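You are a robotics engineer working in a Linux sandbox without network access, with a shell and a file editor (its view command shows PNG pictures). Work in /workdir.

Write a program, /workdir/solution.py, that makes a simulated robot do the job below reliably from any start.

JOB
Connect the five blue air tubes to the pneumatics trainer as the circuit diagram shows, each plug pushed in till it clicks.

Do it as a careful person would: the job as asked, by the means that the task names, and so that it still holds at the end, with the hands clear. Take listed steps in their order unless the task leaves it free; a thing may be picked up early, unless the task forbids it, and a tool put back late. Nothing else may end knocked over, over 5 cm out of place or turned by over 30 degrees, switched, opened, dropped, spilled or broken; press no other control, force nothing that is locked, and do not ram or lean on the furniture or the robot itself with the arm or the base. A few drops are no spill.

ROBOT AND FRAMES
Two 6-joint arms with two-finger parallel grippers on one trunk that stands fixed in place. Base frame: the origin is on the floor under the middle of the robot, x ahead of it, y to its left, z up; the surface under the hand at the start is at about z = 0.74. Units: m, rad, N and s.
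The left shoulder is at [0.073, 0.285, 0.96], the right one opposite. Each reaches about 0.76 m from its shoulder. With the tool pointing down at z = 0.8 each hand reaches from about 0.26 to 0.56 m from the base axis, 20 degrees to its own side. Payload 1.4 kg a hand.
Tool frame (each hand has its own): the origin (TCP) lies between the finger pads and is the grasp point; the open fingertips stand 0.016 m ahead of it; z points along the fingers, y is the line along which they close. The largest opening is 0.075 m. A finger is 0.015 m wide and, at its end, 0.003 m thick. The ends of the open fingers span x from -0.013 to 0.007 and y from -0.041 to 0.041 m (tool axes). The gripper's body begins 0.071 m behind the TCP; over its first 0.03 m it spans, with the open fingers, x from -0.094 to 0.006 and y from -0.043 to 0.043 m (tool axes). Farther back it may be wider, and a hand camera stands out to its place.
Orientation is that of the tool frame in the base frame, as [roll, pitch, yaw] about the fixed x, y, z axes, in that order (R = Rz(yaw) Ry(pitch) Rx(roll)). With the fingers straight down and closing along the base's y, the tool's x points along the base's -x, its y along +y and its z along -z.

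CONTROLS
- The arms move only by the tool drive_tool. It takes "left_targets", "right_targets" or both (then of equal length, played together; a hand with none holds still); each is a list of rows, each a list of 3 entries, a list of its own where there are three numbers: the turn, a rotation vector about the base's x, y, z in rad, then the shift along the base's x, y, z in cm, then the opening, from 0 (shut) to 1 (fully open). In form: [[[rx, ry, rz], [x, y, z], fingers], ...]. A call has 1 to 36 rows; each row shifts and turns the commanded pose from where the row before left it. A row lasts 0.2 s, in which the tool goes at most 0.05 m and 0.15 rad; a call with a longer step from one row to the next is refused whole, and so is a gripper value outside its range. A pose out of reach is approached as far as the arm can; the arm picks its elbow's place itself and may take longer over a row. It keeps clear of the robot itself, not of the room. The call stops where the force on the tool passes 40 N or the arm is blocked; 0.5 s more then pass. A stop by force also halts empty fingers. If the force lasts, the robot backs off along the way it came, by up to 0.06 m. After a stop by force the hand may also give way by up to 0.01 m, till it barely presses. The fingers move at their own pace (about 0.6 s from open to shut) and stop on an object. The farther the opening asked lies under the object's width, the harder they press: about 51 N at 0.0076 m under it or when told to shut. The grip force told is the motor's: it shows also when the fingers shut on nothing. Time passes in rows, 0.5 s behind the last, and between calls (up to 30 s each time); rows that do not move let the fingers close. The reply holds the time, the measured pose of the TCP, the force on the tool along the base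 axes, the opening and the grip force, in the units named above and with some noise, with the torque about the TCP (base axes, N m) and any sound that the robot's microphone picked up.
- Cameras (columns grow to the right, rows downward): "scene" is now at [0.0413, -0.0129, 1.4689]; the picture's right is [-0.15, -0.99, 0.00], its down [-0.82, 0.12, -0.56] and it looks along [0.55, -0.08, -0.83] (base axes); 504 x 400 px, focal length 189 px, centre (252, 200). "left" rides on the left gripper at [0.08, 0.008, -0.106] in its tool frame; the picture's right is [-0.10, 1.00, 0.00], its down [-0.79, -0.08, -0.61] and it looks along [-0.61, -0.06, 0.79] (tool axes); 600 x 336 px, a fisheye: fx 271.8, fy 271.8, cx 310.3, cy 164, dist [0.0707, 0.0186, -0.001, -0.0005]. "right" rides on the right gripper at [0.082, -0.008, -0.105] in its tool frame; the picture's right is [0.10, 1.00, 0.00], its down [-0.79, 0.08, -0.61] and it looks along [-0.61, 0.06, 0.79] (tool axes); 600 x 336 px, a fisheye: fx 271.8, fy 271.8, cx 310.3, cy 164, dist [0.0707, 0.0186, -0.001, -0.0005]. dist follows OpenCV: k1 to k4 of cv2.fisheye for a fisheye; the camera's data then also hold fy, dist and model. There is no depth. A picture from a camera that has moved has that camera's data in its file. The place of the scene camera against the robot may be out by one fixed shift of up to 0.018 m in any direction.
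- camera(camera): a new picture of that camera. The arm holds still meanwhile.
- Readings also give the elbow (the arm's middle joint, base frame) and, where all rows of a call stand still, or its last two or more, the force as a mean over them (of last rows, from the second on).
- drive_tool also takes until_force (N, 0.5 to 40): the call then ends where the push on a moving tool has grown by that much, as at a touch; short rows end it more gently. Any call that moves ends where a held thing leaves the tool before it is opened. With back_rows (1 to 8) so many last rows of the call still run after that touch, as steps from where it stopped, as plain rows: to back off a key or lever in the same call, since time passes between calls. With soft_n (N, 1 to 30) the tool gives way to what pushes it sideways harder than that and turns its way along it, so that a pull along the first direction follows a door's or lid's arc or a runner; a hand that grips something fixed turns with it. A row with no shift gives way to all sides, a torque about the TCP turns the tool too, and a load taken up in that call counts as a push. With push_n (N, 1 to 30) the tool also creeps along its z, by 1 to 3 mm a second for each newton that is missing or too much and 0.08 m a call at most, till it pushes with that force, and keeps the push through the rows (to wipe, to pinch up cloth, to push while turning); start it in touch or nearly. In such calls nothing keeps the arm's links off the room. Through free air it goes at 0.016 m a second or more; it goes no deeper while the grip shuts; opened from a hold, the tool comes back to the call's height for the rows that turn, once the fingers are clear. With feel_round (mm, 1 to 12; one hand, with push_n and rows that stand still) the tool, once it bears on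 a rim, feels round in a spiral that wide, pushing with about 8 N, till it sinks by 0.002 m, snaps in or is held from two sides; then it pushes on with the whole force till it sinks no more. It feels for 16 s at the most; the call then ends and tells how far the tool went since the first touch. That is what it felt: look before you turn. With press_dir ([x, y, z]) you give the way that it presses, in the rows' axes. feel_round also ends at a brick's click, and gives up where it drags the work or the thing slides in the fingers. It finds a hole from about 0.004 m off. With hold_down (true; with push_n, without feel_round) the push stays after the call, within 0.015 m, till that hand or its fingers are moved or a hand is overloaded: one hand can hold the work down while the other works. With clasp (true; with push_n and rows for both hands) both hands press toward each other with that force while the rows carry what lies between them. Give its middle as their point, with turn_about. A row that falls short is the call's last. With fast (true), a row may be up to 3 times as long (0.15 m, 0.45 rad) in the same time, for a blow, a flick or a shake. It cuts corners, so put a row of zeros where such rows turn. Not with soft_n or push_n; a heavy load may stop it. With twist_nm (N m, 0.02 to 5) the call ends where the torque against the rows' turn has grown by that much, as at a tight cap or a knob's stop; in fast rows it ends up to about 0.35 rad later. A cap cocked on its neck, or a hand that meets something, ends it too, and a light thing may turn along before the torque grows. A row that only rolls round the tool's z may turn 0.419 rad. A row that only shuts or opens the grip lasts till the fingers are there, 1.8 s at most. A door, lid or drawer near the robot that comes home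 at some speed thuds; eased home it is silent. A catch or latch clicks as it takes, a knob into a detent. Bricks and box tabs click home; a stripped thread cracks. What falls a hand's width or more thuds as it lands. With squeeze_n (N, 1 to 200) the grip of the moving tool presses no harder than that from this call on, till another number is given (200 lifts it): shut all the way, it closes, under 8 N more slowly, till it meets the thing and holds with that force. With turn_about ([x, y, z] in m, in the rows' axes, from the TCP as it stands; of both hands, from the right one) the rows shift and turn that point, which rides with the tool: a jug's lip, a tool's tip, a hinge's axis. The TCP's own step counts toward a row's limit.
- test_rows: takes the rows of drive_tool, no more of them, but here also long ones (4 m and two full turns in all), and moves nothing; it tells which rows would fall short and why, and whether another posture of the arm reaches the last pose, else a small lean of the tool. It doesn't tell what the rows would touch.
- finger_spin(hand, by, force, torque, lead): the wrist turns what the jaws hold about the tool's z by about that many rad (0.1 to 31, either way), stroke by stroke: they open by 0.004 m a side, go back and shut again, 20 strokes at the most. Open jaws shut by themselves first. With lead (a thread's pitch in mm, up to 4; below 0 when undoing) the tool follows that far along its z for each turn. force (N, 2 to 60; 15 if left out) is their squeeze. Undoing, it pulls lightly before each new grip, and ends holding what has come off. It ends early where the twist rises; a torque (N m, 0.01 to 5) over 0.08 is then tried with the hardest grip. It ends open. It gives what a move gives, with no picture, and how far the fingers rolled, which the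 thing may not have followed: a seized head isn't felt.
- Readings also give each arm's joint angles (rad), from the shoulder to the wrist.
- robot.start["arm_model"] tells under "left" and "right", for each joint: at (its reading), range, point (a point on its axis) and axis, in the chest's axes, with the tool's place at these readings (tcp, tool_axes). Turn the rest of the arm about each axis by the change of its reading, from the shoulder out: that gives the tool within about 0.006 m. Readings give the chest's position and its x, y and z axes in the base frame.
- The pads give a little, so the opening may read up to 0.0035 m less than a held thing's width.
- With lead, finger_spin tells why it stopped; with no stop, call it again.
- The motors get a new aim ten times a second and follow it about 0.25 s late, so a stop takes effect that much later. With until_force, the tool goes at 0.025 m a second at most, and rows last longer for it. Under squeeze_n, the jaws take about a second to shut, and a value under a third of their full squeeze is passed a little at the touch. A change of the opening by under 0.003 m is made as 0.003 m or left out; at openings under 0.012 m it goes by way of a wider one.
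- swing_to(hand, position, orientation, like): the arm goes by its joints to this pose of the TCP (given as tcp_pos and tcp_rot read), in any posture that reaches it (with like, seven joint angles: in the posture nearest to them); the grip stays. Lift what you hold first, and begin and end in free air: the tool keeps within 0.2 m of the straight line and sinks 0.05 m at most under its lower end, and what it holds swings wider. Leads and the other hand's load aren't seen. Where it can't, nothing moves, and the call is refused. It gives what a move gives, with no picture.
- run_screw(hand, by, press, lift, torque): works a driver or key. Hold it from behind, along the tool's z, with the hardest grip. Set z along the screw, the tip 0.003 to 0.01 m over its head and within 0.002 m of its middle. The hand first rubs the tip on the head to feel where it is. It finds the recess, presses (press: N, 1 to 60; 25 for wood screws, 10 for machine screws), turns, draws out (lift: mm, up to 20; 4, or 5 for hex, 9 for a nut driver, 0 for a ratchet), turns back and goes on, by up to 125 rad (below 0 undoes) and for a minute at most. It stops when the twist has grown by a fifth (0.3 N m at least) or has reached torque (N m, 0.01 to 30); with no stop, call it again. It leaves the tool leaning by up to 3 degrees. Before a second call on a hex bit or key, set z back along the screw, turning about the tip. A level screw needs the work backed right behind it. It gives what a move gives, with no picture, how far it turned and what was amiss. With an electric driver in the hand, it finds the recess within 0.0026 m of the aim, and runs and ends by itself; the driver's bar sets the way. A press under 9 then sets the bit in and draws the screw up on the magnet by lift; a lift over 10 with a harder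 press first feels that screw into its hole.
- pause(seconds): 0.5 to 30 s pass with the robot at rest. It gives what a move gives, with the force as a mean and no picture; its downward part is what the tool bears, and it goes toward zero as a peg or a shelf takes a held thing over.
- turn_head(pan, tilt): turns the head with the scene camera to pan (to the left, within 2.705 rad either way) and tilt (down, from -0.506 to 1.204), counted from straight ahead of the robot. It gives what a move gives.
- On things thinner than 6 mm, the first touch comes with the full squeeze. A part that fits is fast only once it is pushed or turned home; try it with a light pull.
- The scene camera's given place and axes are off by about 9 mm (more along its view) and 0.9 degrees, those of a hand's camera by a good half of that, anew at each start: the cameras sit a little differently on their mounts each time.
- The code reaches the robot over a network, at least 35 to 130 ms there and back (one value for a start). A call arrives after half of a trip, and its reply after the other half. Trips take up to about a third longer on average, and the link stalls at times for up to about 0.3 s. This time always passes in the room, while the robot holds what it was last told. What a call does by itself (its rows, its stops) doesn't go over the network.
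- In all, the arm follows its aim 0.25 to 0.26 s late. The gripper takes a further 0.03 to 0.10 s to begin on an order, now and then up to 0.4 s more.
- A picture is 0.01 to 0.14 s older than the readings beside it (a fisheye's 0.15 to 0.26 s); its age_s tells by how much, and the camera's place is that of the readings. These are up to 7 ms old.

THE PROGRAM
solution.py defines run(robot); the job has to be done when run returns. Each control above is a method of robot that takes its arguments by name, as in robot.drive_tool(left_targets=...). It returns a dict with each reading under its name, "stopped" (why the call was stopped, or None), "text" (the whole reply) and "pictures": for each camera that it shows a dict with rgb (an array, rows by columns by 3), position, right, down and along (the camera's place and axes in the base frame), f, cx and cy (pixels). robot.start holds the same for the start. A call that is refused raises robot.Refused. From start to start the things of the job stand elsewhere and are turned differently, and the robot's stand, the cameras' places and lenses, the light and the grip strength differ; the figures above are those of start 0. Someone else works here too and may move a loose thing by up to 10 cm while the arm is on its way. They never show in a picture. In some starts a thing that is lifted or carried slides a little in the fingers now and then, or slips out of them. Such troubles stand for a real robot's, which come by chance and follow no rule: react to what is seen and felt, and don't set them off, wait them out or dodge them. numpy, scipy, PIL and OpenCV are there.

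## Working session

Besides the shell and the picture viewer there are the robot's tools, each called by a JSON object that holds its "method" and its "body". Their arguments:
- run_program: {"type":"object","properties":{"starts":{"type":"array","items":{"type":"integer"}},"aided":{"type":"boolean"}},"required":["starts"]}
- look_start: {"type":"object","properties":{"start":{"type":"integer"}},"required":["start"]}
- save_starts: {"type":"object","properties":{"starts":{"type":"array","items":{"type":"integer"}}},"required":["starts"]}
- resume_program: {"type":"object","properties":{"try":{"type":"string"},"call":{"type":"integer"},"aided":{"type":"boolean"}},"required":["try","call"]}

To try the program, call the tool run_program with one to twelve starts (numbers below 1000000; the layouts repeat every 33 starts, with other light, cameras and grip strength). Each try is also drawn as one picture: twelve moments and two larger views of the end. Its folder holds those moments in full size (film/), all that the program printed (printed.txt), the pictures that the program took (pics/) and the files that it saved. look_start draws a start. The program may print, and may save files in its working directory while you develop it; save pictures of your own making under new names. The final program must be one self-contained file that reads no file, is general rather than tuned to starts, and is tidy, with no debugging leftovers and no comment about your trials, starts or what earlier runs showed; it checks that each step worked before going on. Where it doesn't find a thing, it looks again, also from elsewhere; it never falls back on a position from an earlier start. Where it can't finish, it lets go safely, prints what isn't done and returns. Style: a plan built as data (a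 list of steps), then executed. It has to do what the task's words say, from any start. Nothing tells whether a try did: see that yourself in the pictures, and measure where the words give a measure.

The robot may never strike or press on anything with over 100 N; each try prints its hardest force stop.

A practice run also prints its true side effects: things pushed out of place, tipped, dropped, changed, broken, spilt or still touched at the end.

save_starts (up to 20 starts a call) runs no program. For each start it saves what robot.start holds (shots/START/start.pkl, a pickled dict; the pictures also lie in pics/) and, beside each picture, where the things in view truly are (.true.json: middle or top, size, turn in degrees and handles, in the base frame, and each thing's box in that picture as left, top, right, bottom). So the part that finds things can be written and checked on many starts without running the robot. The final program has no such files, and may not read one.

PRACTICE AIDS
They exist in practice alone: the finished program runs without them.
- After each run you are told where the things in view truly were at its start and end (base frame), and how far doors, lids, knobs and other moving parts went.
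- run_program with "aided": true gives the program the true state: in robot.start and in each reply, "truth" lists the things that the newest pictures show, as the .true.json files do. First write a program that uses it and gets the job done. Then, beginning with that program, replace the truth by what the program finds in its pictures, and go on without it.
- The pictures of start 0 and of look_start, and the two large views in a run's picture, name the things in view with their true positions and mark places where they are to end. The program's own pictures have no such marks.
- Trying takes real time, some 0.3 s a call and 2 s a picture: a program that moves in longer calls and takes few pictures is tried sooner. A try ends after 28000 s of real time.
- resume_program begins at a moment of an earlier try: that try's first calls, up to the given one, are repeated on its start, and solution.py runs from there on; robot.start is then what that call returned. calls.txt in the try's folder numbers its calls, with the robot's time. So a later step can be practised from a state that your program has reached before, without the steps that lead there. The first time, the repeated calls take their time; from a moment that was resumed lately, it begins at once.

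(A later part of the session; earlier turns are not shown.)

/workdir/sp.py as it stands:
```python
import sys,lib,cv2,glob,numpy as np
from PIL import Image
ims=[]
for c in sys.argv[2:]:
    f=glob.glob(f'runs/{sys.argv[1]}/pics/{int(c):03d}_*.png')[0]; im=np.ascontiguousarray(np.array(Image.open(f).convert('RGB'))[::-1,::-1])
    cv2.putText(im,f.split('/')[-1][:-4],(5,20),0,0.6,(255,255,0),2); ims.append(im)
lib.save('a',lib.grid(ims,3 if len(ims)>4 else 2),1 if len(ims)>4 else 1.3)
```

{"method": "run_program", "body": {"starts": [1189,1192,1195,1198,1201,1204,1207,1210,1213,1216,1219]}}

```text
start 1189: the program ran to its end; ended at 818 s after 620 calls; force stops 0; side effects: none; picture: runs/050_start1189/film.png
truly, at the start (base frame, m): blue air tube middle [0.287, 0.289, 0.744]; tube plug middle [0.39, 0.338, 0.746], turned -87.0 degrees; tube plug middle [0.395, 0.254, 0.746], turned -87.0 degrees; blue air tube middle [0.278, 0.154, 0.744]; tube plug middle [0.377, 0.211, 0.746], turned -82.0 degrees; tube plug middle [0.389, 0.128, 0.746], turned -82.0 degrees; blue air tube middle [0.293, -0.016, 0.744]; tube plug middle [0.401, 0.023, 0.746], turned -92.0 degrees; tube plug middle [0.398, -0.061, 0.746], turned -92.0 degrees; blue air tube middle [0.245, -0.122, 0.743]; tube plug middle [0.358, -0.101, 0.746], turned -101.0 degrees; tube plug middle [0.342, -0.184, 0.746], turned -101.0 degrees; blue air tube middle [0.337, -0.275, 0.744]; tube plug middle [0.447, -0.244, 0.746], turned -96.0 degrees; tube plug middle [0.439, -0.327, 0.746], turned -96.0 degrees; circuit diagram middle [0.653, 0.039, 0.873], turned -88.0 degrees
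truly, at the end (base frame, m): blue air tube middle [0.374, 0.264, 0.769]; tube plug middle [0.479, 0.305, 0.785], turned -90.0 degrees; tube plug middle [0.479, 0.225, 0.785], turned -90.0 degrees; blue air tube middle [0.375, 0.098, 0.764]; tube plug middle [0.479, 0.135, 0.785], turned -90.0 degrees; tube plug middle [0.479, 0.062, 0.784], turned -91.0 degrees; blue air tube middle [0.387, 0.064, 0.771]; tube plug middle [0.479, 0.179, 0.785], turned -88.0 degrees; tube plug middle [0.479, -0.052, 0.785], turned -91.0 degrees; blue air tube middle [0.38, -0.075, 0.768]; tube plug middle [0.479, 0.017, 0.784], turned -88.0 degrees; tube plug middle [0.478, -0.168, 0.784], turned -90.0 degrees; blue air tube middle [0.381, -0.194, 0.768]; tube plug middle [0.478, -0.098, 0.784], turned -89.0 degrees; tube plug middle [0.478, -0.292, 0.784], turned -91.0 degrees
All five tubes are connected.

start 1192: the program ran to its end; ended at 841 s after 646 calls; force stops 0; side effects: none; picture: runs/050_start1192/film.png
truly, at the start (base frame, m): blue air tube middle [0.351, 0.393, 0.744]; tube plug middle [0.465, 0.388, 0.746], turned -114.0 degrees; tube plug middle [0.431, 0.311, 0.746], turned -114.0 degrees; blue air tube middle [0.317, 0.166, 0.744]; tube plug middle [0.403, 0.242, 0.746], turned -70.0 degrees; tube plug middle [0.431, 0.163, 0.746], turned -70.0 degrees; blue air tube middle [0.331, 0.038, 0.744]; tube plug middle [0.418, 0.113, 0.746], turned -69.0 degrees; tube plug middle [0.44, 0.044, 0.746], turned -65.0 degrees; blue air tube middle [0.252, -0.107, 0.746]; tube plug middle [0.349, -0.141, 0.749], turned 86.0 degrees; tube plug middle [0.334, -0.161, 0.747], turned 40.0 degrees; blue air tube middle [0.327, -0.291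, 0.744]; tube plug middle [0.395, -0.199, 0.746], turned -58.0 degrees; tube plug middle [0.439, -0.271, 0.746], turned -58.0 degrees; circuit diagram middle [0.651, 0.069, 0.873], turned -89.0 degrees
truly, at the end (base frame, m): blue air tube middle [0.374, 0.314, 0.767]; tube plug middle [0.479, 0.355, 0.784], turned -90.0 degrees; tube plug middle [0.479, 0.274, 0.785], turned -89.0 degrees; blue air tube middle [0.375, 0.149, 0.765]; tube plug middle [0.479, 0.185, 0.784], turned -89.0 degrees; tube plug middle [0.479, 0.112, 0.785], turned -89.0 degrees; blue air tube middle [0.388, 0.112, 0.768]; tube plug middle [0.479, 0.229, 0.785], turned -88.0 degrees; tube plug middle [0.479, -0.002, 0.784], turned -92.0 degrees; blue air tube middle [0.381, -0.026, 0.769]; tube plug middle [0.478, -0.118, 0.784], turned 89.0 degrees; tube plug middle [0.479, 0.067, 0.785], turned 91.0 degrees; blue air tube middle [0.381, -0.144, 0.77]; tube plug middle [0.479, -0.048, 0.784], turned -89.0 degrees; tube plug middle [0.478, -0.242, 0.784], turned -91.0 degrees; teal t-shirt middle [0.398, -0.741, 0.77], its own corners (two of the hem, then the upper outer ends) [[0.32, -0.72, 0.742], [0.387, -0.769, 0.744], [0.386, -0.826, 0.741], [0.343, -0.651, 0.741]], the middle of its top edge [0.496, -0.765, 0.749], 17% lying open
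All five tubes are connected.

start 1195: the program ran to its end; ended at 1089 s after 799 calls; force stops 2, the hardest at 40 N; side effects: none; picture: runs/050_start1195/film.png
truly, at the start (base frame, m): blue air tube middle [0.286, 0.172, 0.744]; tube plug middle [0.393, 0.205, 0.748], turned -95.0 degrees; tube plug middle [0.39, 0.122, 0.746], turned -96.0 degrees; blue air tube middle [0.416, 0.224, 0.744]; tube plug middle [0.528, 0.2, 0.746], turned -124.0 degrees; tube plug middle [0.481, 0.131, 0.746], turned -122.0 degrees; blue air tube middle [0.344, -0.029, 0.744]; tube plug middle [0.458, -0.024, 0.746], turned -109.0 degrees; tube plug middle [0.431, -0.104, 0.746], turned -109.0 degrees; blue air tube middle [0.3, -0.164, 0.744]; tube plug middle [0.413, -0.154, 0.746], turned -107.0 degrees; tube plug middle [0.389, -0.235, 0.746], turned -107.0 degrees; blue air tube middle [0.412, -0.401, 0.744]; tube plug middle [0.513, -0.348, 0.746], turned -84.0 degrees; tube plug middle [0.522, -0.431, 0.746], turned -84.0 degrees
truly, at the end (base frame, m): blue air tube middle [0.425, 0.05, 0.764]; tube plug middle [0.529, 0.085, 0.784], turned -91.0 degrees; tube plug middle [0.529, 0.012, 0.785], turned -90.0 degrees; blue air tube middle [0.424, 0.216, 0.768]; tube plug middle [0.529, 0.255, 0.785], turned -91.0 degrees; tube plug middle [0.529, 0.175, 0.784], turned -91.0 degrees; blue air tube middle [0.437, 0.015, 0.771]; tube plug middle [0.529, 0.129, 0.785], turned -88.0 degrees; tube plug middle [0.528, -0.102, 0.784], turned -91.0 degrees; blue air tube middle [0.43, -0.125, 0.768]; tube plug middle [0.529, -0.033, 0.784], turned -89.0 degrees; tube plug middle [0.528, -0.218, 0.784], turned -90.0 degrees; blue air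 tube middle [0.431, -0.245, 0.77]; tube plug middle [0.528, -0.148, 0.784], turned -89.0 degrees; tube plug middle [0.529, -0.342, 0.785], turned -90.0 degrees
While connecting air to valve 1: the fingers did not close on the plug
While connecting air to valve 1: the tube is caught
While connecting air to valve 1: the fingers did not close on the plug
While connecting air to valve 1: the fingers did not close on the tube
While connecting air to valve 1: the fingers did not close on the plug
While connecting air to valve 1: the fingers did not close on the tube
While connecting air to valve 1: the fingers did not close on the plug
While connecting air to valve 1: the fingers did not close on the plug
All five tubes are connected.

start 1198: the program ran to its end; ended at 1000 s after 758 calls; force stops 0; side effects: none; picture: runs/050_start1198/film.png
truly, at the start (base frame, m): blue air tube middle [0.401, 0.287, 0.744]; tube plug middle [0.515, 0.29, 0.746], turned -110.0 degrees; tube plug middle [0.487, 0.211, 0.746], turned -110.0 degrees; blue air tube middle [0.389, -0.003, 0.744]; tube plug middle [0.461, 0.086, 0.746], turned -61.0 degrees; tube plug middle [0.502, 0.013, 0.746], turned -60.0 degrees; blue air tube middle [0.384, -0.116, 0.744]; tube plug middle [0.49, -0.08, 0.746], turned -90.0 degrees; tube plug middle [0.49, -0.164, 0.746], turned -90.0 degrees; blue air tube middle [0.301, -0.196, 0.744]; tube plug middle [0.412, -0.168, 0.746], turned -98.0 degrees; tube plug middle [0.401, -0.252, 0.746], turned -98.0 degrees; blue air tube middle [0.396, -0.323, 0.744]; tube plug middle [0.503, -0.283, 0.746], turned -91.0 degrees; tube plug middle [0.501, -0.367, 0.746], turned -91.0 degrees
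truly, at the end (base frame, m): blue air tube middle [0.424, 0.165, 0.769]; tube plug middle [0.529, 0.205, 0.785], turned -91.0 degrees; tube plug middle [0.529, 0.125, 0.785], turned -89.0 degrees; blue air tube middle [0.425, -0.002, 0.764]; tube plug middle [0.529, 0.035, 0.785], turned -90.0 degrees; tube plug middle [0.529, -0.038, 0.784], turned -89.0 degrees; blue air tube middle [0.437, -0.034, 0.774]; tube plug middle [0.529, 0.079, 0.785], turned -89.0 degrees; tube plug middle [0.529, -0.152, 0.785], turned -92.0 degrees; blue air tube middle [0.448, -0.168, 0.806]; tube plug middle [0.529, -0.083, 0.785], turned -91.0 degrees; tube plug middle [0.529, -0.268, 0.785], turned -91.0 degrees; blue air tube middle [0.432, -0.295, 0.767]; tube plug middle [0.529, -0.198, 0.785], turned -89.0 degrees; tube plug middle [0.528, -0.392, 0.784], turned -91.0 degrees
All five tubes are connected.

start 1201: the program ran to its end; ended at 912 s after 665 calls; force stops 0; side effects: none; picture: runs/050_start1201/film.png
truly, at the start (base frame, m): blue air tube middle [0.34, 0.275, 0.744]; tube plug middle [0.426, 0.35, 0.746], turned -71.0 degrees; tube plug middle [0.454, 0.271, 0.746], turned -71.0 degrees; blue air tube middle [0.293, 0.155, 0.743]; tube plug middle [0.407, 0.154, 0.746], turned -112.0 degrees; tube plug middle [0.376, 0.076, 0.746], turned -112.0 degrees; blue air tube middle [0.386, -0.07, 0.75]; tube plug middle [0.452, 0.02, 0.746], turned -57.0 degrees; tube plug middle [0.497, -0.05, 0.746], turned -57.0 degrees; blue air tube middle [0.311, -0.086, 0.744]; tube plug middle [0.41, -0.029, 0.746], turned -81.0 degrees; tube plug middle [0.422, -0.112, 0.746], turned -81.0 degrees; blue air tube middle [0.373, -0.292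, 0.744]; tube plug middle [0.459, -0.217, 0.746], turned -70.0 degrees; tube plug middle [0.487, -0.296, 0.746], turned -70.0 degrees
truly, at the end (base frame, m): blue air tube middle [0.425, 0.263, 0.765]; tube plug middle [0.529, 0.305, 0.784], turned -90.0 degrees; tube plug middle [0.529, 0.225, 0.784], turned -89.0 degrees; blue air tube middle [0.425, 0.098, 0.763]; tube plug middle [0.529, 0.135, 0.784], turned -90.0 degrees; tube plug middle [0.528, 0.062, 0.784], turned -89.0 degrees; blue air tube middle [0.438, 0.065, 0.772]; tube plug middle [0.529, 0.179, 0.785], turned -88.0 degrees; tube plug middle [0.529, -0.052, 0.785], turned -91.0 degrees; blue air tube middle [0.43, -0.075, 0.772]; tube plug middle [0.529, 0.017, 0.785], turned -89.0 degrees; tube plug middle [0.529, -0.168, 0.784], turned -91.0 degrees; blue air tube middle [0.431, -0.194, 0.771]; tube plug middle [0.529, -0.098, 0.785], turned -89.0 degrees; tube plug middle [0.528, -0.292, 0.784], turned -90.0 degrees
All five tubes are connected.

start 1204: the program ran to its end; ended at 1482 s after 1097 calls; force stops 0; side effects: none; picture: runs/050_start1204/film.png
truly, at the start (base frame, m): blue air tube middle [0.349, 0.405, 0.744]; tube plug middle [0.462, 0.42, 0.746], turned -104.0 degrees; tube plug middle [0.442, 0.338, 0.746], turned -104.0 degrees; blue air tube middle [0.32, 0.268, 0.744]; tube plug middle [0.432, 0.25, 0.746], turned -121.0 degrees; tube plug middle [0.389, 0.178, 0.746], turned -121.0 degrees; blue air tube middle [0.316, 0.074, 0.744]; tube plug middle [0.425, 0.108, 0.746], turned -94.0 degrees; tube plug middle [0.419, 0.025, 0.746], turned -94.0 degrees; blue air tube middle [0.333, -0.031, 0.744]; tube plug middle [0.447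, -0.036, 0.746], turned -114.0 degrees; tube plug middle [0.413, -0.113, 0.746], turned -114.0 degrees; blue air tube middle [0.323, -0.294, 0.744]; tube plug middle [0.411, -0.221, 0.746], turned -72.0 degrees; tube plug middle [0.437, -0.3, 0.746], turned -72.0 degrees; circuit diagram middle [0.657, 0.009, 0.873], turned -89.0 degrees
truly, at the end (base frame, m): blue air tube middle [0.374, 0.316, 0.768]; tube plug middle [0.479, 0.355, 0.785], turned -91.0 degrees; tube plug middle [0.479, 0.275, 0.785], turned -91.0 degrees; blue air tube middle [0.374, 0.149, 0.766]; tube plug middle [0.479, 0.185, 0.784], turned -91.0 degrees; tube plug middle [0.479, 0.113, 0.784], turned -91.0 degrees; blue air tube middle [0.387, 0.112, 0.769]; tube plug middle [0.479, 0.229, 0.785], turned -88.0 degrees; tube plug middle [0.478, -0.002, 0.784], turned -92.0 degrees; blue air tube middle [0.38, -0.025, 0.769]; tube plug middle [0.479, 0.067, 0.784], turned -89.0 degrees; tube plug middle [0.479, -0.118, 0.785], turned -90.0 degrees; blue air tube middle [0.381, -0.144, 0.77]; tube plug middle [0.479, -0.048, 0.785], turned -89.0 degrees; tube plug middle [0.478, -0.242, 0.784], turned -91.0 degrees; teal t-shirt middle [0.398, -0.741, 0.77], its own corners (two of the hem, then the upper outer ends) [[0.32, -0.72, 0.742], [0.387, -0.769, 0.744], [0.386, -0.826, 0.741], [0.343, -0.651, 0.741]], the middle of its top edge [0.496, -0.765, 0.749], 17% lying open
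While connecting valve 2 to green IN: the fingers did not close on the plug
Could not connect valve 2 to green IN: no plug could be brought in
All five tubes are connected.

start 1207: the program ran to its end; ended at 924 s after 690 calls; force stops 0; side effects: none; picture: runs/050_start1207/film.png
truly, at the start (base frame, m): blue air tube middle [0.266, 0.042, 0.747]; tube plug middle [0.338, 0.129, 0.746], turned -59.0 degrees; tube plug middle [0.366, 0.077, 0.747], turned -47.0 degrees; blue air tube middle [0.286, -0.011, 0.745]; tube plug middle [0.413, -0.014, 0.746], turned -112.0 degrees; tube plug middle [0.33, -0.127, 0.747], turned -136.0 degrees; blue air tube middle [0.349, -0.113, 0.744]; tube plug middle [0.445, -0.048, 0.746], turned -77.0 degrees; tube plug middle [0.463, -0.142, 0.746], turned -83.0 degrees; blue air tube middle [0.264, -0.245, 0.748]; tube plug middle [0.307, -0.148, 0.751], turned -46.0 degrees; tube plug middle [0.354, -0.178, 0.746], turned -34.0 degrees; blue air tube middle [0.252, -0.231, 0.745]; tube plug middle [0.351, -0.286, 0.747], turned -141.0 degrees; tube plug middle [0.285, -0.341, 0.746], turned -142.0 degrees; circuit diagram middle [0.652, -0.113, 0.873], turned -92.0 degrees
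truly, at the end (base frame, m): blue air tube middle [0.374, 0.164, 0.767]; tube plug middle [0.479, 0.205, 0.785], turned -91.0 degrees; tube plug middle [0.479, 0.125, 0.785], turned -90.0 degrees; blue air tube middle [0.375, -0.001, 0.766]; tube plug middle [0.479, 0.035, 0.785], turned -90.0 degrees; tube plug middle [0.479, -0.038, 0.785], turned -90.0 degrees; blue air tube middle [0.388, -0.037, 0.77]; tube plug middle [0.479, 0.08, 0.785], turned -89.0 degrees; tube plug middle [0.479, -0.152, 0.785], turned -91.0 degrees; blue air tube middle [0.38, -0.174, 0.771]; tube plug middle [0.479, -0.083, 0.785], turned -89.0 degrees; tube plug middle [0.479, -0.268, 0.785], turned -90.0 degrees; blue air tube middle [0.384, -0.292, 0.764]; tube plug middle [0.479, -0.198, 0.785], turned -89.0 degrees; tube plug middle [0.479, -0.392, 0.785], turned -91.0 degrees
All five tubes are connected.

start 1210: the program ran to its end; ended at 895 s after 660 calls; force stops 0; side effects: none; picture: runs/050_start1210/film.png
truly, at the start (base frame, m): blue air tube middle [0.31, 0.282, 0.744]; tube plug middle [0.418, 0.317, 0.746], turned -94.0 degrees; tube plug middle [0.413, 0.233, 0.746], turned -94.0 degrees; blue air tube middle [0.275, 0.104, 0.746]; tube plug middle [0.389, 0.11, 0.746], turned -108.0 degrees; tube plug middle [0.362, 0.032, 0.747], turned -108.0 degrees; blue air tube middle [0.333, 0.048, 0.744]; tube plug middle [0.447, 0.065, 0.746], turned -103.0 degrees; tube plug middle [0.427, -0.016, 0.746], turned -102.0 degrees; blue air tube middle [0.319, -0.163, 0.744]; tube plug middle [0.433, -0.171, 0.746], turned -115.0 degrees; tube plug middle [0.397, -0.247, 0.746], turned -115.0 degrees; blue air tube middle [0.253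, -0.302, 0.744]; tube plug middle [0.367, -0.293, 0.746], turned -107.0 degrees; tube plug middle [0.342, -0.373, 0.746], turned -107.0 degrees; circuit diagram middle [0.653, -0.087, 0.873], turned -92.0 degrees
truly, at the end (base frame, m): blue air tube middle [0.374, 0.215, 0.768]; tube plug middle [0.479, 0.255, 0.785], turned -91.0 degrees; tube plug middle [0.479, 0.175, 0.785], turned -91.0 degrees; blue air tube middle [0.375, 0.048, 0.765]; tube plug middle [0.479, 0.085, 0.784], turned -91.0 degrees; tube plug middle [0.479, 0.013, 0.785], turned -91.0 degrees; blue air tube middle [0.388, 0.012, 0.769]; tube plug middle [0.479, 0.129, 0.785], turned -89.0 degrees; tube plug middle [0.479, -0.102, 0.785], turned -92.0 degrees; blue air tube middle [0.38, -0.125, 0.769]; tube plug middle [0.478, -0.033, 0.784], turned -88.0 degrees; tube plug middle [0.479, -0.218, 0.785], turned -90.0 degrees; blue air tube middle [0.381, -0.244, 0.77]; tube plug middle [0.479, -0.148, 0.785], turned -89.0 degrees; tube plug middle [0.478, -0.342, 0.785], turned -90.0 degrees
All five tubes are connected.

start 1213: the program ran to its end; ended at 2537 s after 1780 calls; force stops 0; side effects: none; picture: runs/050_start1213/film.png
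truly, at the start (base frame, m): blue air tube middle [0.325, 0.291, 0.744]; tube plug middle [0.389, 0.387, 0.746], turned -54.0 degrees; tube plug middle [0.433, 0.318, 0.746], turned -54.0 degrees; blue air tube middle [0.276, 0.172, 0.743]; tube plug middle [0.381, 0.157, 0.746], turned -117.0 degrees; tube plug middle [0.374, 0.137, 0.746], turned -91.0 degrees; blue air tube middle [0.368, 0.122, 0.744]; tube plug middle [0.486, 0.151, 0.746], turned -129.0 degrees; tube plug middle [0.432, 0.086, 0.746], turned -130.0 degrees; blue air tube middle [0.368, -0.12, 0.744]; tube plug middle [0.458, -0.055, 0.746], turned -73.0 degrees; tube plug middle [0.473, -0.105, 0.746], turned -61.0 degrees; blue air tube middle [0.366, -0.219, 0.746]; tube plug middle [0.459, -0.262, 0.746], turned -136.0 degrees; tube plug middle [0.449, -0.288, 0.746], turned -110.0 degrees
truly, at the end (base frame, m): blue air tube middle [0.424, 0.313, 0.767]; tube plug middle [0.529, 0.354, 0.785], turned -88.0 degrees; tube plug middle [0.529, 0.275, 0.784], turned -89.0 degrees; blue air tube middle [0.424, 0.146, 0.769]; tube plug middle [0.529, 0.184, 0.785], turned -88.0 degrees; tube plug middle [0.529, 0.112, 0.785], turned -88.0 degrees; blue air tube middle [0.438, -0.014, 0.757]; tube plug middle [0.439, 0.119, 0.746], turned -47.0 degrees; tube plug middle [0.529, -0.003, 0.784], turned -89.0 degrees; blue air tube middle [0.433, -0.018, 0.774]; tube plug middle [0.528, 0.067, 0.784], turned -89.0 degrees; tube plug middle [0.529, -0.118, 0.785], turned -90.0 degrees; blue air tube middle [0.431, -0.143, 0.777]; tube plug middle [0.529, -0.048, 0.785], turned -89.0 degrees; tube plug middle [0.529, -0.242, 0.785], turned -90.0 degrees; teal t-shirt middle [0.448, -0.741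, 0.77], its own corners (two of the hem, then the upper outer ends) [[0.37, -0.72, 0.742], [0.437, -0.769, 0.744], [0.436, -0.826, 0.741], [0.393, -0.651, 0.741]], the middle of its top edge [0.546, -0.765, 0.749], 17% lying open
Could not connect valve 2 to green IN: no plug could be brought in
While connecting valve 2 to green IN: the right hand does not get where it should
While connecting valve 2 to green IN: the tube is caught
While connecting valve 2 to green IN: the tube is caught
While connecting valve 2 to green IN: the tube is caught
Could not connect valve 2 to green IN: no plug could be brought in
While connecting valve 2 to green IN: the tube is caught
While connecting valve 2 to green IN: the tube is caught
While connecting valve 2 to green IN: the tube is caught
While connecting valve 2 to green IN: the fingers have lost their hold
While connecting valve 2 to green IN: the tube is caught
While connecting valve 2 to green IN: the tube is caught
While connecting valve 2 to green IN: the tube is caught
Could not connect valve 2 to green IN: no plug could be brought in
Not done: valve 2 to green IN

start 1216: the program ran to its end; ended at 911 s after 686 calls; force stops 0; side effects: none; picture: runs/050_start1216/film.png
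truly, at the start (base frame, m): blue air tube middle [0.365, 0.293, 0.744]; tube plug middle [0.462, 0.353, 0.746], turned -80.0 degrees; tube plug middle [0.477, 0.271, 0.746], turned -80.0 degrees; blue air tube middle [0.359, 0.164, 0.744]; tube plug middle [0.47, 0.187, 0.746], turned -98.0 degrees; tube plug middle [0.46, 0.122, 0.746], turned -90.0 degrees; blue air tube middle [0.399, 0.053, 0.744]; tube plug middle [0.514, 0.045, 0.746], turned -115.0 degrees; tube plug middle [0.475, -0.03, 0.746], turned -115.0 degrees; blue air tube middle [0.366, -0.074, 0.744]; tube plug middle [0.479, -0.086, 0.746], turned -118.0 degrees; tube plug middle [0.44, -0.161, 0.746], turned -118.0 degrees; blue air tube middle [0.41, -0.269, 0.744]; tube plug middle [0.524, -0.26, 0.746], turned -107.0 degrees; tube plug middle [0.499, -0.34, 0.746], turned -107.0 degrees; teal t-shirt middle [0.448, -0.791, 0.77], its own corners (two of the hem, then the upper outer ends) [[0.37, -0.77, 0.742], [0.437, -0.819, 0.744], [0.436, -0.876, 0.741], [0.393, -0.701, 0.741]], the middle of its top edge [0.546, -0.815, 0.749], 17% lying open
truly, at the end (base frame, m): blue air tube middle [0.424, 0.265, 0.769]; tube plug middle [0.529, 0.305, 0.785], turned -91.0 degrees; tube plug middle [0.529, 0.225, 0.785], turned -90.0 degrees; blue air tube middle [0.425, 0.098, 0.766]; tube plug middle [0.529, 0.135, 0.785], turned -90.0 degrees; tube plug middle [0.529, 0.062, 0.785], turned -90.0 degrees; blue air tube middle [0.438, 0.062, 0.77]; tube plug middle [0.529, 0.179, 0.785], turned -89.0 degrees; tube plug middle [0.529, -0.052, 0.785], turned -91.0 degrees; blue air tube middle [0.431, -0.074, 0.769]; tube plug middle [0.529, 0.017, 0.785], turned -89.0 degrees; tube plug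 middle [0.529, -0.168, 0.784], turned -90.0 degrees; blue air tube middle [0.431, -0.195, 0.769]; tube plug middle [0.529, -0.098, 0.784], turned -89.0 degrees; tube plug middle [0.528, -0.292, 0.785], turned -90.0 degrees
All five tubes are connected.

start 1219: the program ran to its end; ended at 869 s after 662 calls; force stops 0; side effects: none; picture: runs/050_start1219/film.png
truly, at the start (base frame, m): blue air tube middle [0.318, 0.143, 0.746]; tube plug middle [0.42, 0.207, 0.746], turned -79.0 degrees; tube plug middle [0.428, 0.103, 0.747], turned -88.0 degrees; blue air tube middle [0.411, 0.112, 0.744]; tube plug middle [0.498, 0.183, 0.746], turned -73.0 degrees; tube plug middle [0.525, 0.112, 0.746], turned -69.0 degrees; blue air tube middle [0.392, 0.027, 0.744]; tube plug middle [0.51, 0.06, 0.746], turned -111.0 degrees; tube plug middle [0.48, -0.019, 0.746], turned -111.0 degrees; blue air tube middle [0.41, -0.135, 0.744]; tube plug middle [0.522, -0.161, 0.746], turned -125.0 degrees; tube plug middle [0.47, -0.235, 0.746], turned -128.0 degrees; blue air tube middle [0.369, -0.243, 0.745]; tube plug middle [0.471, -0.187, 0.747], turned -83.0 degrees; tube plug middle [0.477, -0.271, 0.746], turned -81.0 degrees
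truly, at the end (base frame, m): blue air tube middle [0.424, 0.216, 0.769]; tube plug middle [0.529, 0.255, 0.785], turned -91.0 degrees; tube plug middle [0.529, 0.175, 0.785], turned -90.0 degrees; blue air tube middle [0.424, 0.048, 0.767]; tube plug middle [0.529, 0.085, 0.785], turned -90.0 degrees; tube plug middle [0.529, 0.012, 0.785], turned -90.0 degrees; blue air tube middle [0.44, 0.004, 0.771]; tube plug middle [0.529, 0.13, 0.785], turned -89.0 degrees; tube plug middle [0.528, -0.102, 0.784], turned -93.0 degrees; blue air tube middle [0.431, -0.126, 0.77]; tube plug middle [0.529, -0.033, 0.785], turned -89.0 degrees; tube plug middle [0.529, -0.218, 0.785], turned -90.0 degrees; blue air tube middle [0.431, -0.244, 0.772]; tube plug middle [0.529, -0.148, 0.785], turned -89.0 degrees; tube plug middle [0.529, -0.342, 0.785], turned -90.0 degrees
All five tubes are connected.
```

```bash
cd /workdir; ls runs/050_start1213/pics | grep png | sed 's/.png//; s/_left/l/; s/_right/r/' | tr '\n' ' '; echo; echo; ls runs/050_start1204/pics | grep png | sed 's/.png//; s/_left/l/; s/_right/r/'| tr '\n' ' '; echo; echo; ls runs/050_start1195/pics | grep png | sed 's/.png//; s/_left/l/; s/_right/r/'| tr '\n' ' '
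```

```text
000l 000r 000_scene 006_scene 008l 011l 013l 016l 018l 020l 023l 028r 030r 033r 035r 037r 040r 042r 048l 050l 052l 055l 058l 072l 078l 090l 094l 096l 098l 1011l 1013l 1015l 1017l 1019l 101l 1032l 1034l 1036l 1039l 1041l 1043l 1045l 1047l 1050r 1052r 1054r 1067r 1069r 1071r 1073r 1076l 1078l 1080l 1094l 1096l 1098l 1100l 1103r 1105r 1107r 1120r 1122r 1124r 1126r 1129l 1131l 1134l 1147l 1149l 114l 1151l 1153l 1156r 1158r 1160r 1173r 1175r 1177r 1179r 1182l 1184l 1191l 1204l 1206l 1208l 120l 1210l 1212l 1223l 1225l 1227l 1229l 1231l 1242l 1244l 1246l 1249l 1251l 1262l 1264l 1266l 1268l 1270l 1281l 1283l 1285l 1287l 1289l 1300l 1302l 1304l 1306l 1308l 1321r 1323r 1325r 1327r 1329r 1340r 1342r 1344r 1346r 1348r 134l 1359r 1361r 1363r 1365r 1367r 136l 1379r 1381r 1383r 1385r 1388l 138l 1390l 1392l 1394l 1396l 1398l 1400l 1402l 1404l 1406l 1408l 1410l 1412l 141l 1425l 1427l 1429l 1431l 1434r 1436r 1438r 143l 1452r 1454r 1456r 1458r 1460r 1473r 1475r 1477r 1479r 1481r 1499r 1501r 1503r 1505r 1508l 1510l 1513l 1525l 1527l 1529l 1531l 1533l 1545l 1547l 1549l 1551l 1553l 1566l 1568l 1570l 1572l 1574l 1587l 1589l 158l 1591l 1594l 1597r 1599r 1601r 1614r 1616r 1618r 1620r 1623l 1625l 1627l 163l 1641l 1643l 1645l 1647l 1649l 1662l 1664l 1666l 1669l 1671l 1682l 1684l 1686l 1688l 1690l 1701l 1703l 1705l 1707l 1709l 1720l 1722l 1724l 1726l 1728l 1739l 1741l 1743l 1745l 1747l 1759l 1761l 1763l 1765l 1767l 1779r 177l 1781r 1783r 1785r 1787r 1798r 179l 1800r 1802r 1804r 1806r 1817r 1819r 181l 1821r 1823r 1825r 1836r 1838r 183l 1840r 1842r 1846l 1848l 1850l 1852l 186l 197l 203l 208l 214l 227l 229l 231l 233l 236l 249l 255l 270l 272l 274l 276l 279l 292l 295l 297l 299l 301l 315l 317l 319l 321l 324l 337l 339l 341l 344l 346l 360l 362l 364l 366l 368l 382l 384l 386l 388l 390l 404l 406l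 408l 410l 413l 426l 428l 430l 432l 435l 448l 450l 452l 454l 457l 470l 472l 474l 476l 479l 492l 494l 496l 498l 501l 514l 516l 518l 520l 522l 524l 526l 529l 532r 534r 536r 548r 553r 564r 566r 568r 570r 573l 575l 578l 593l 595l 597l 599l 601l 615l 620l 635r 637r 639r 641r 644r 660r 665r 679r 681r 684r 686r 688r 701r 706r 720l 722l 724l 726l 728l 738l 740l 742l 744l 746l 757l 759l 761l 763l 765l 776l 778l 780l 782l 784l 795l 797l 799l 801l 803l 813l 815l 817l 819l 821l 834r 836r 838r 840r 842r 853r 855r 857r 859r 861r 873r 875r 877r 879r 881r 892r 894r 896r 898r 901l 903l 905l 907l 910l 912l 914l 916l 919r 921r 936l 938l 940l 942l 944l 958l 960l 962l 964l 967r 969r 975r 990l 992l 994l 996l 998l 

000l 000r 000_scene 006_scene 008l 011l 013l 016l 018l 020l 023l 028r 030r 033r 035r 037r 040r 042r 048l 050l 052l 055l 058l 073l 079l 091l 093l 095l 098l 1007l 1009l 1011l 1013l 1015l 101l 1027l 1029l 1031l 1033l 1035l 1046l 1048l 1050l 1052l 1054l 1065l 1067l 1069l 1071l 1074l 1086r 1088r 1090r 1092r 1094r 1105r 1107r 1109r 1111r 1113r 1124r 1127r 1129r 1131r 1133r 1144r 1146r 1148r 114l 1150r 1153l 1155l 1157l 1159l 120l 134l 137l 139l 141l 144l 157l 162l 176l 178l 180l 182l 185l 198l 203l 224l 226l 228l 230l 233l 245l 251l 266l 268l 270l 272l 275l 292l 294l 296l 298l 300l 314l 316l 318l 321l 323l 336l 338l 340l 342l 345l 357l 359l 361l 364l 366l 378l 380l 383l 385l 387l 400l 402l 404l 406l 408l 421l 423l 425l 427l 429l 444l 446l 448l 450l 452l 465l 467l 469l 471l 473l 486l 488l 490l 492l 494l 507l 509l 511l 513l 515l 527l 530l 532l 534l 536l 550l 555l 571l 573l 575l 577l 580r 582r 585r 597r 602r 614r 616r 618r 621r 623r 639r 644r 654r 657r 659r 661r 663r 676r 681r 693l 695l 697l 699l 701l 712l 714l 716l 718l 720l 732l 734l 736l 738l 740l 751l 753l 755l 757l 759l 771l 773l 775l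 777l 779l 790l 792l 794l 796l 799l 811r 813r 815r 817r 819r 830r 832r 834r 837r 839r 850r 852r 854r 856r 858r 869r 871r 873r 875r 879l 881l 883l 885l 887l 889l 891l 893l 895l 910l 912l 914l 916l 918l 932l 937l 949l 951l 953l 955l 957l 968l 970l 972l 975l 977l 988l 990l 992l 994l 996l 

000l 000r 000_scene 006_scene 008l 011l 013l 016l 018l 020l 023l 028r 030r 033r 035r 037r 040r 042r 048l 050l 052l 055l 058l 072l 078l 090l 093l 095l 097l 100l 111l 114l 116l 118l 124l 141l 144l 146l 148l 151l 162l 164l 166l 169l 171l 183l 186l 188l 190l 193l 204l 206l 208l 210l 213l 223l 226l 228l 230l 232l 243l 245l 247l 250l 252l 263l 265l 267l 269l 272l 284l 289l 303l 306l 308l 310l 312l 326l 331l 344l 346l 348l 350l 352l 365l 370l 383l 385l 387l 389l 391l 406l 411l 426l 428l 430l 432l 435r 437r 439r 453r 458r 473r 475r 477r 479r 481r 495r 500r 510r 512r 514r 516r 519r 533r 538r 551r 553r 555r 557r 559r 576r 582r 592r 594r 596r 598r 600r 614r 619r 640l 642l 644l 646l 648l 659l 661l 663l 665l 668l 679l 681l 683l 685l 687l 698l 701l 703l 705l 707l 718l 720l 722l 724l 726l 738l 740l 742l 744l 747r 749r 751r 762r 764r 767r 769r 771r 782r 784r 786r 788r 790r 801r 804r 806r 808r 810r 821r 823r 825r 827r 829r 841r 843r 845r 847r 850l 852l 854l 856l 
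```

View /workdir/runs/050_start1213/film.png

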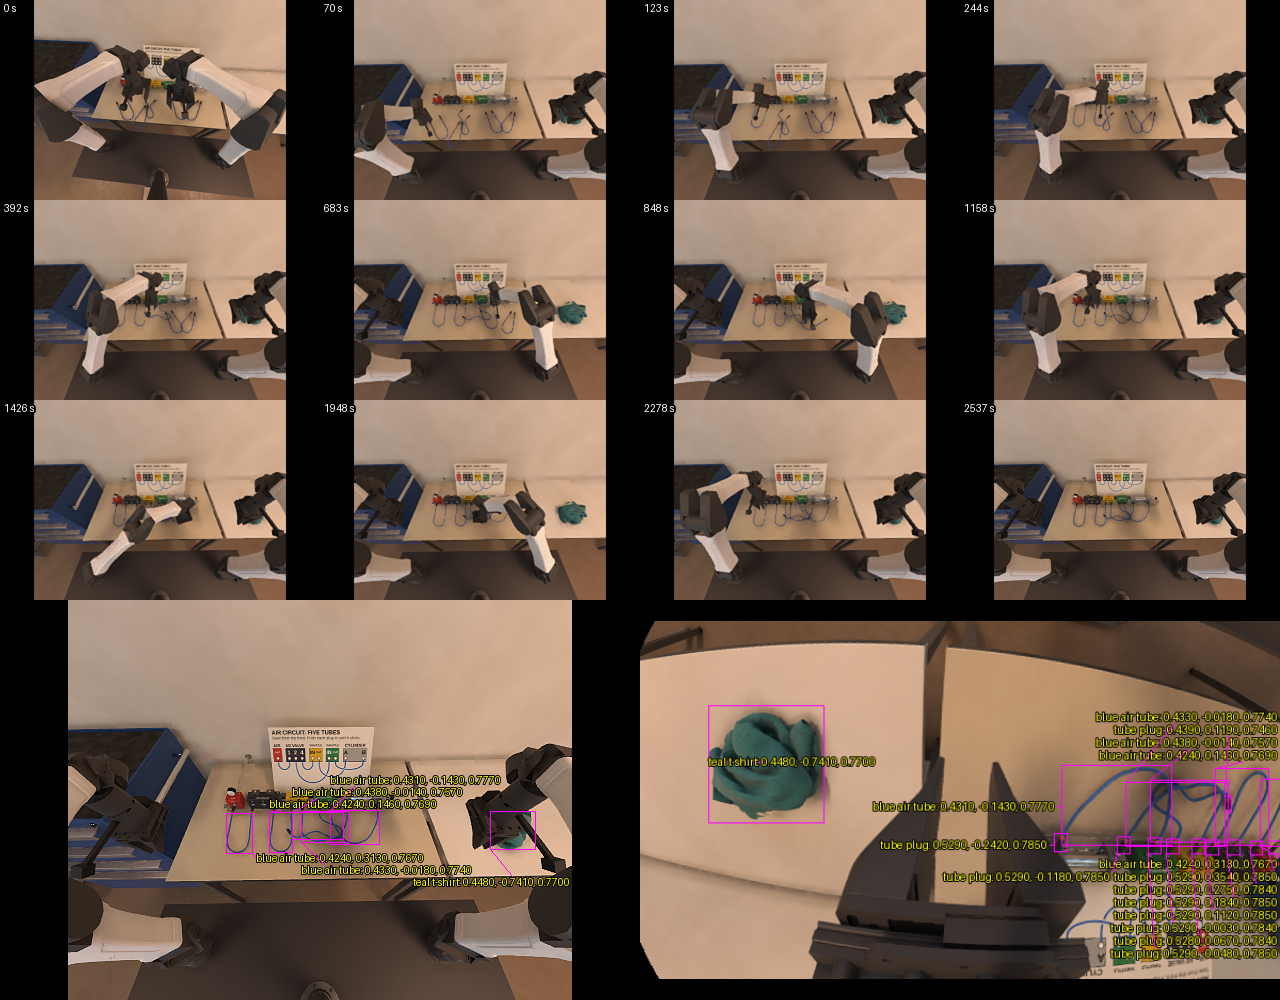

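```bash
cd /workdir; python3 sp.py 050_start1213 270 272 279 292 301 315 324 337 346 360 368 382 390 404 413 448 492 501
```

```text
(no output)
```

View /workdir/v/a.png

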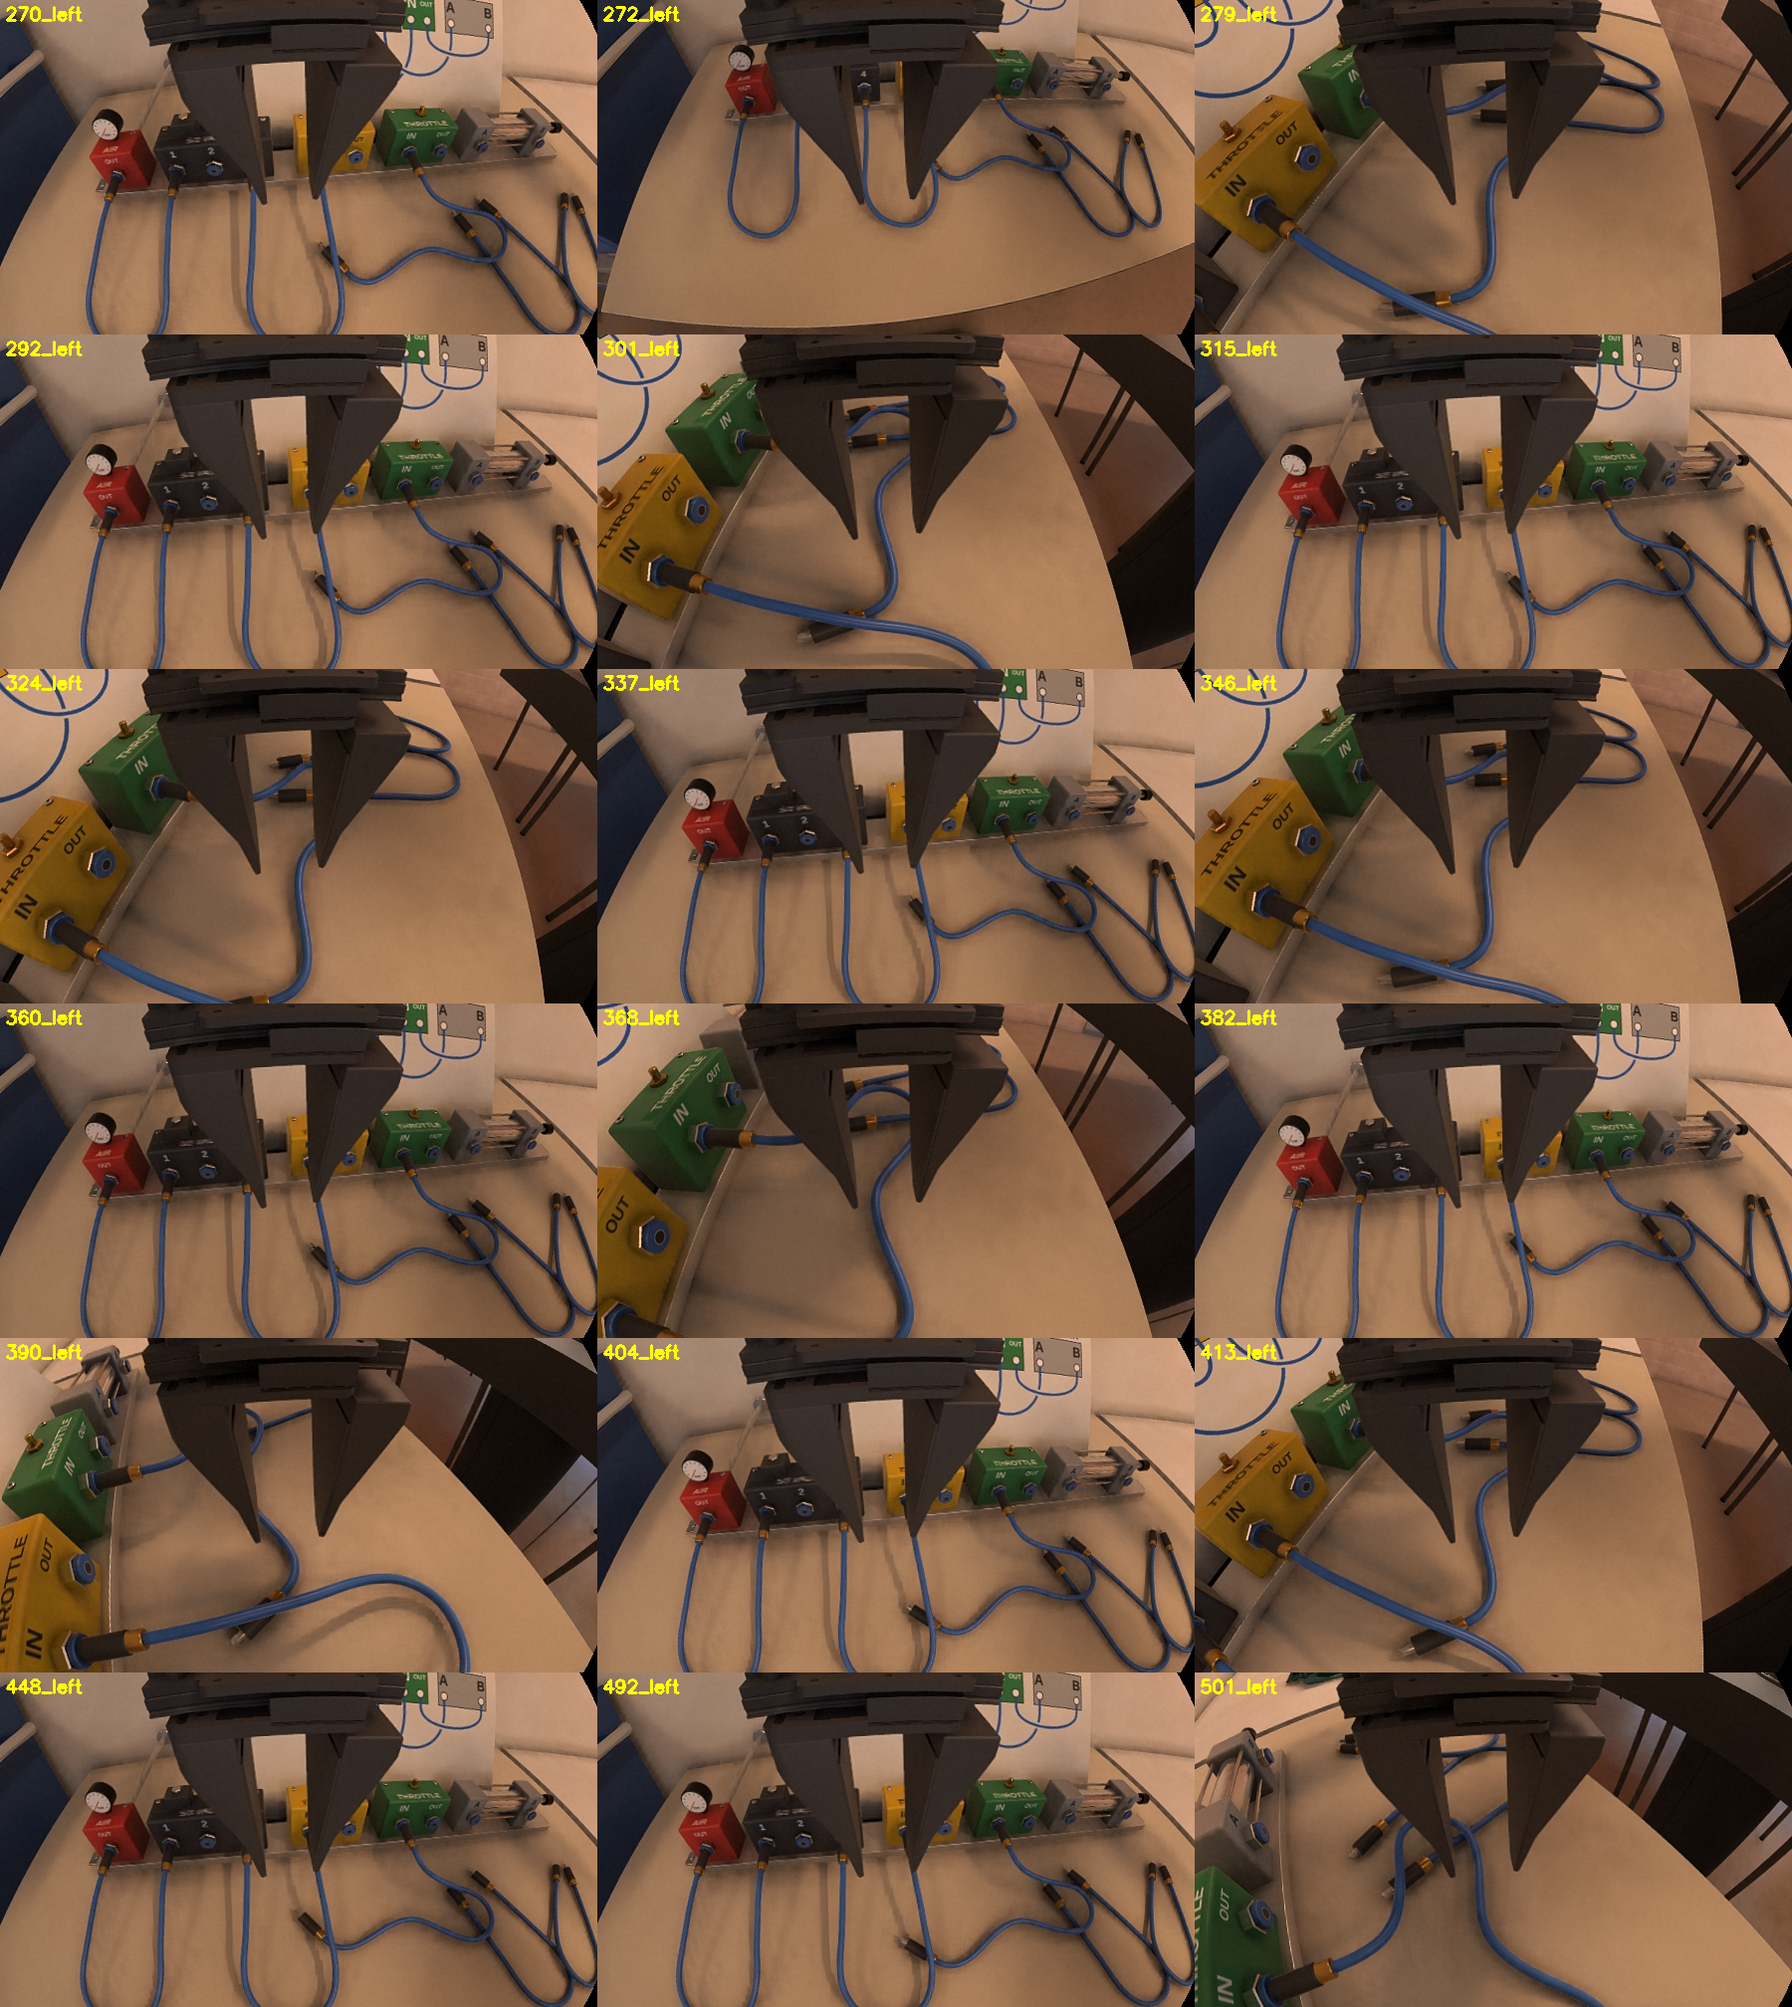

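```bash
cd /workdir; python3 sp.py 050_start1213 177 186 197 203 208 214 227 229 236 249 255 270; cp v/a.png v/b.png; python3 sp.py 050_start1204 224 233 245 266 275 292 300 314 323 336 345 357 366 400 408 465 473 507 515 527 536
```

```text
(no output)
```

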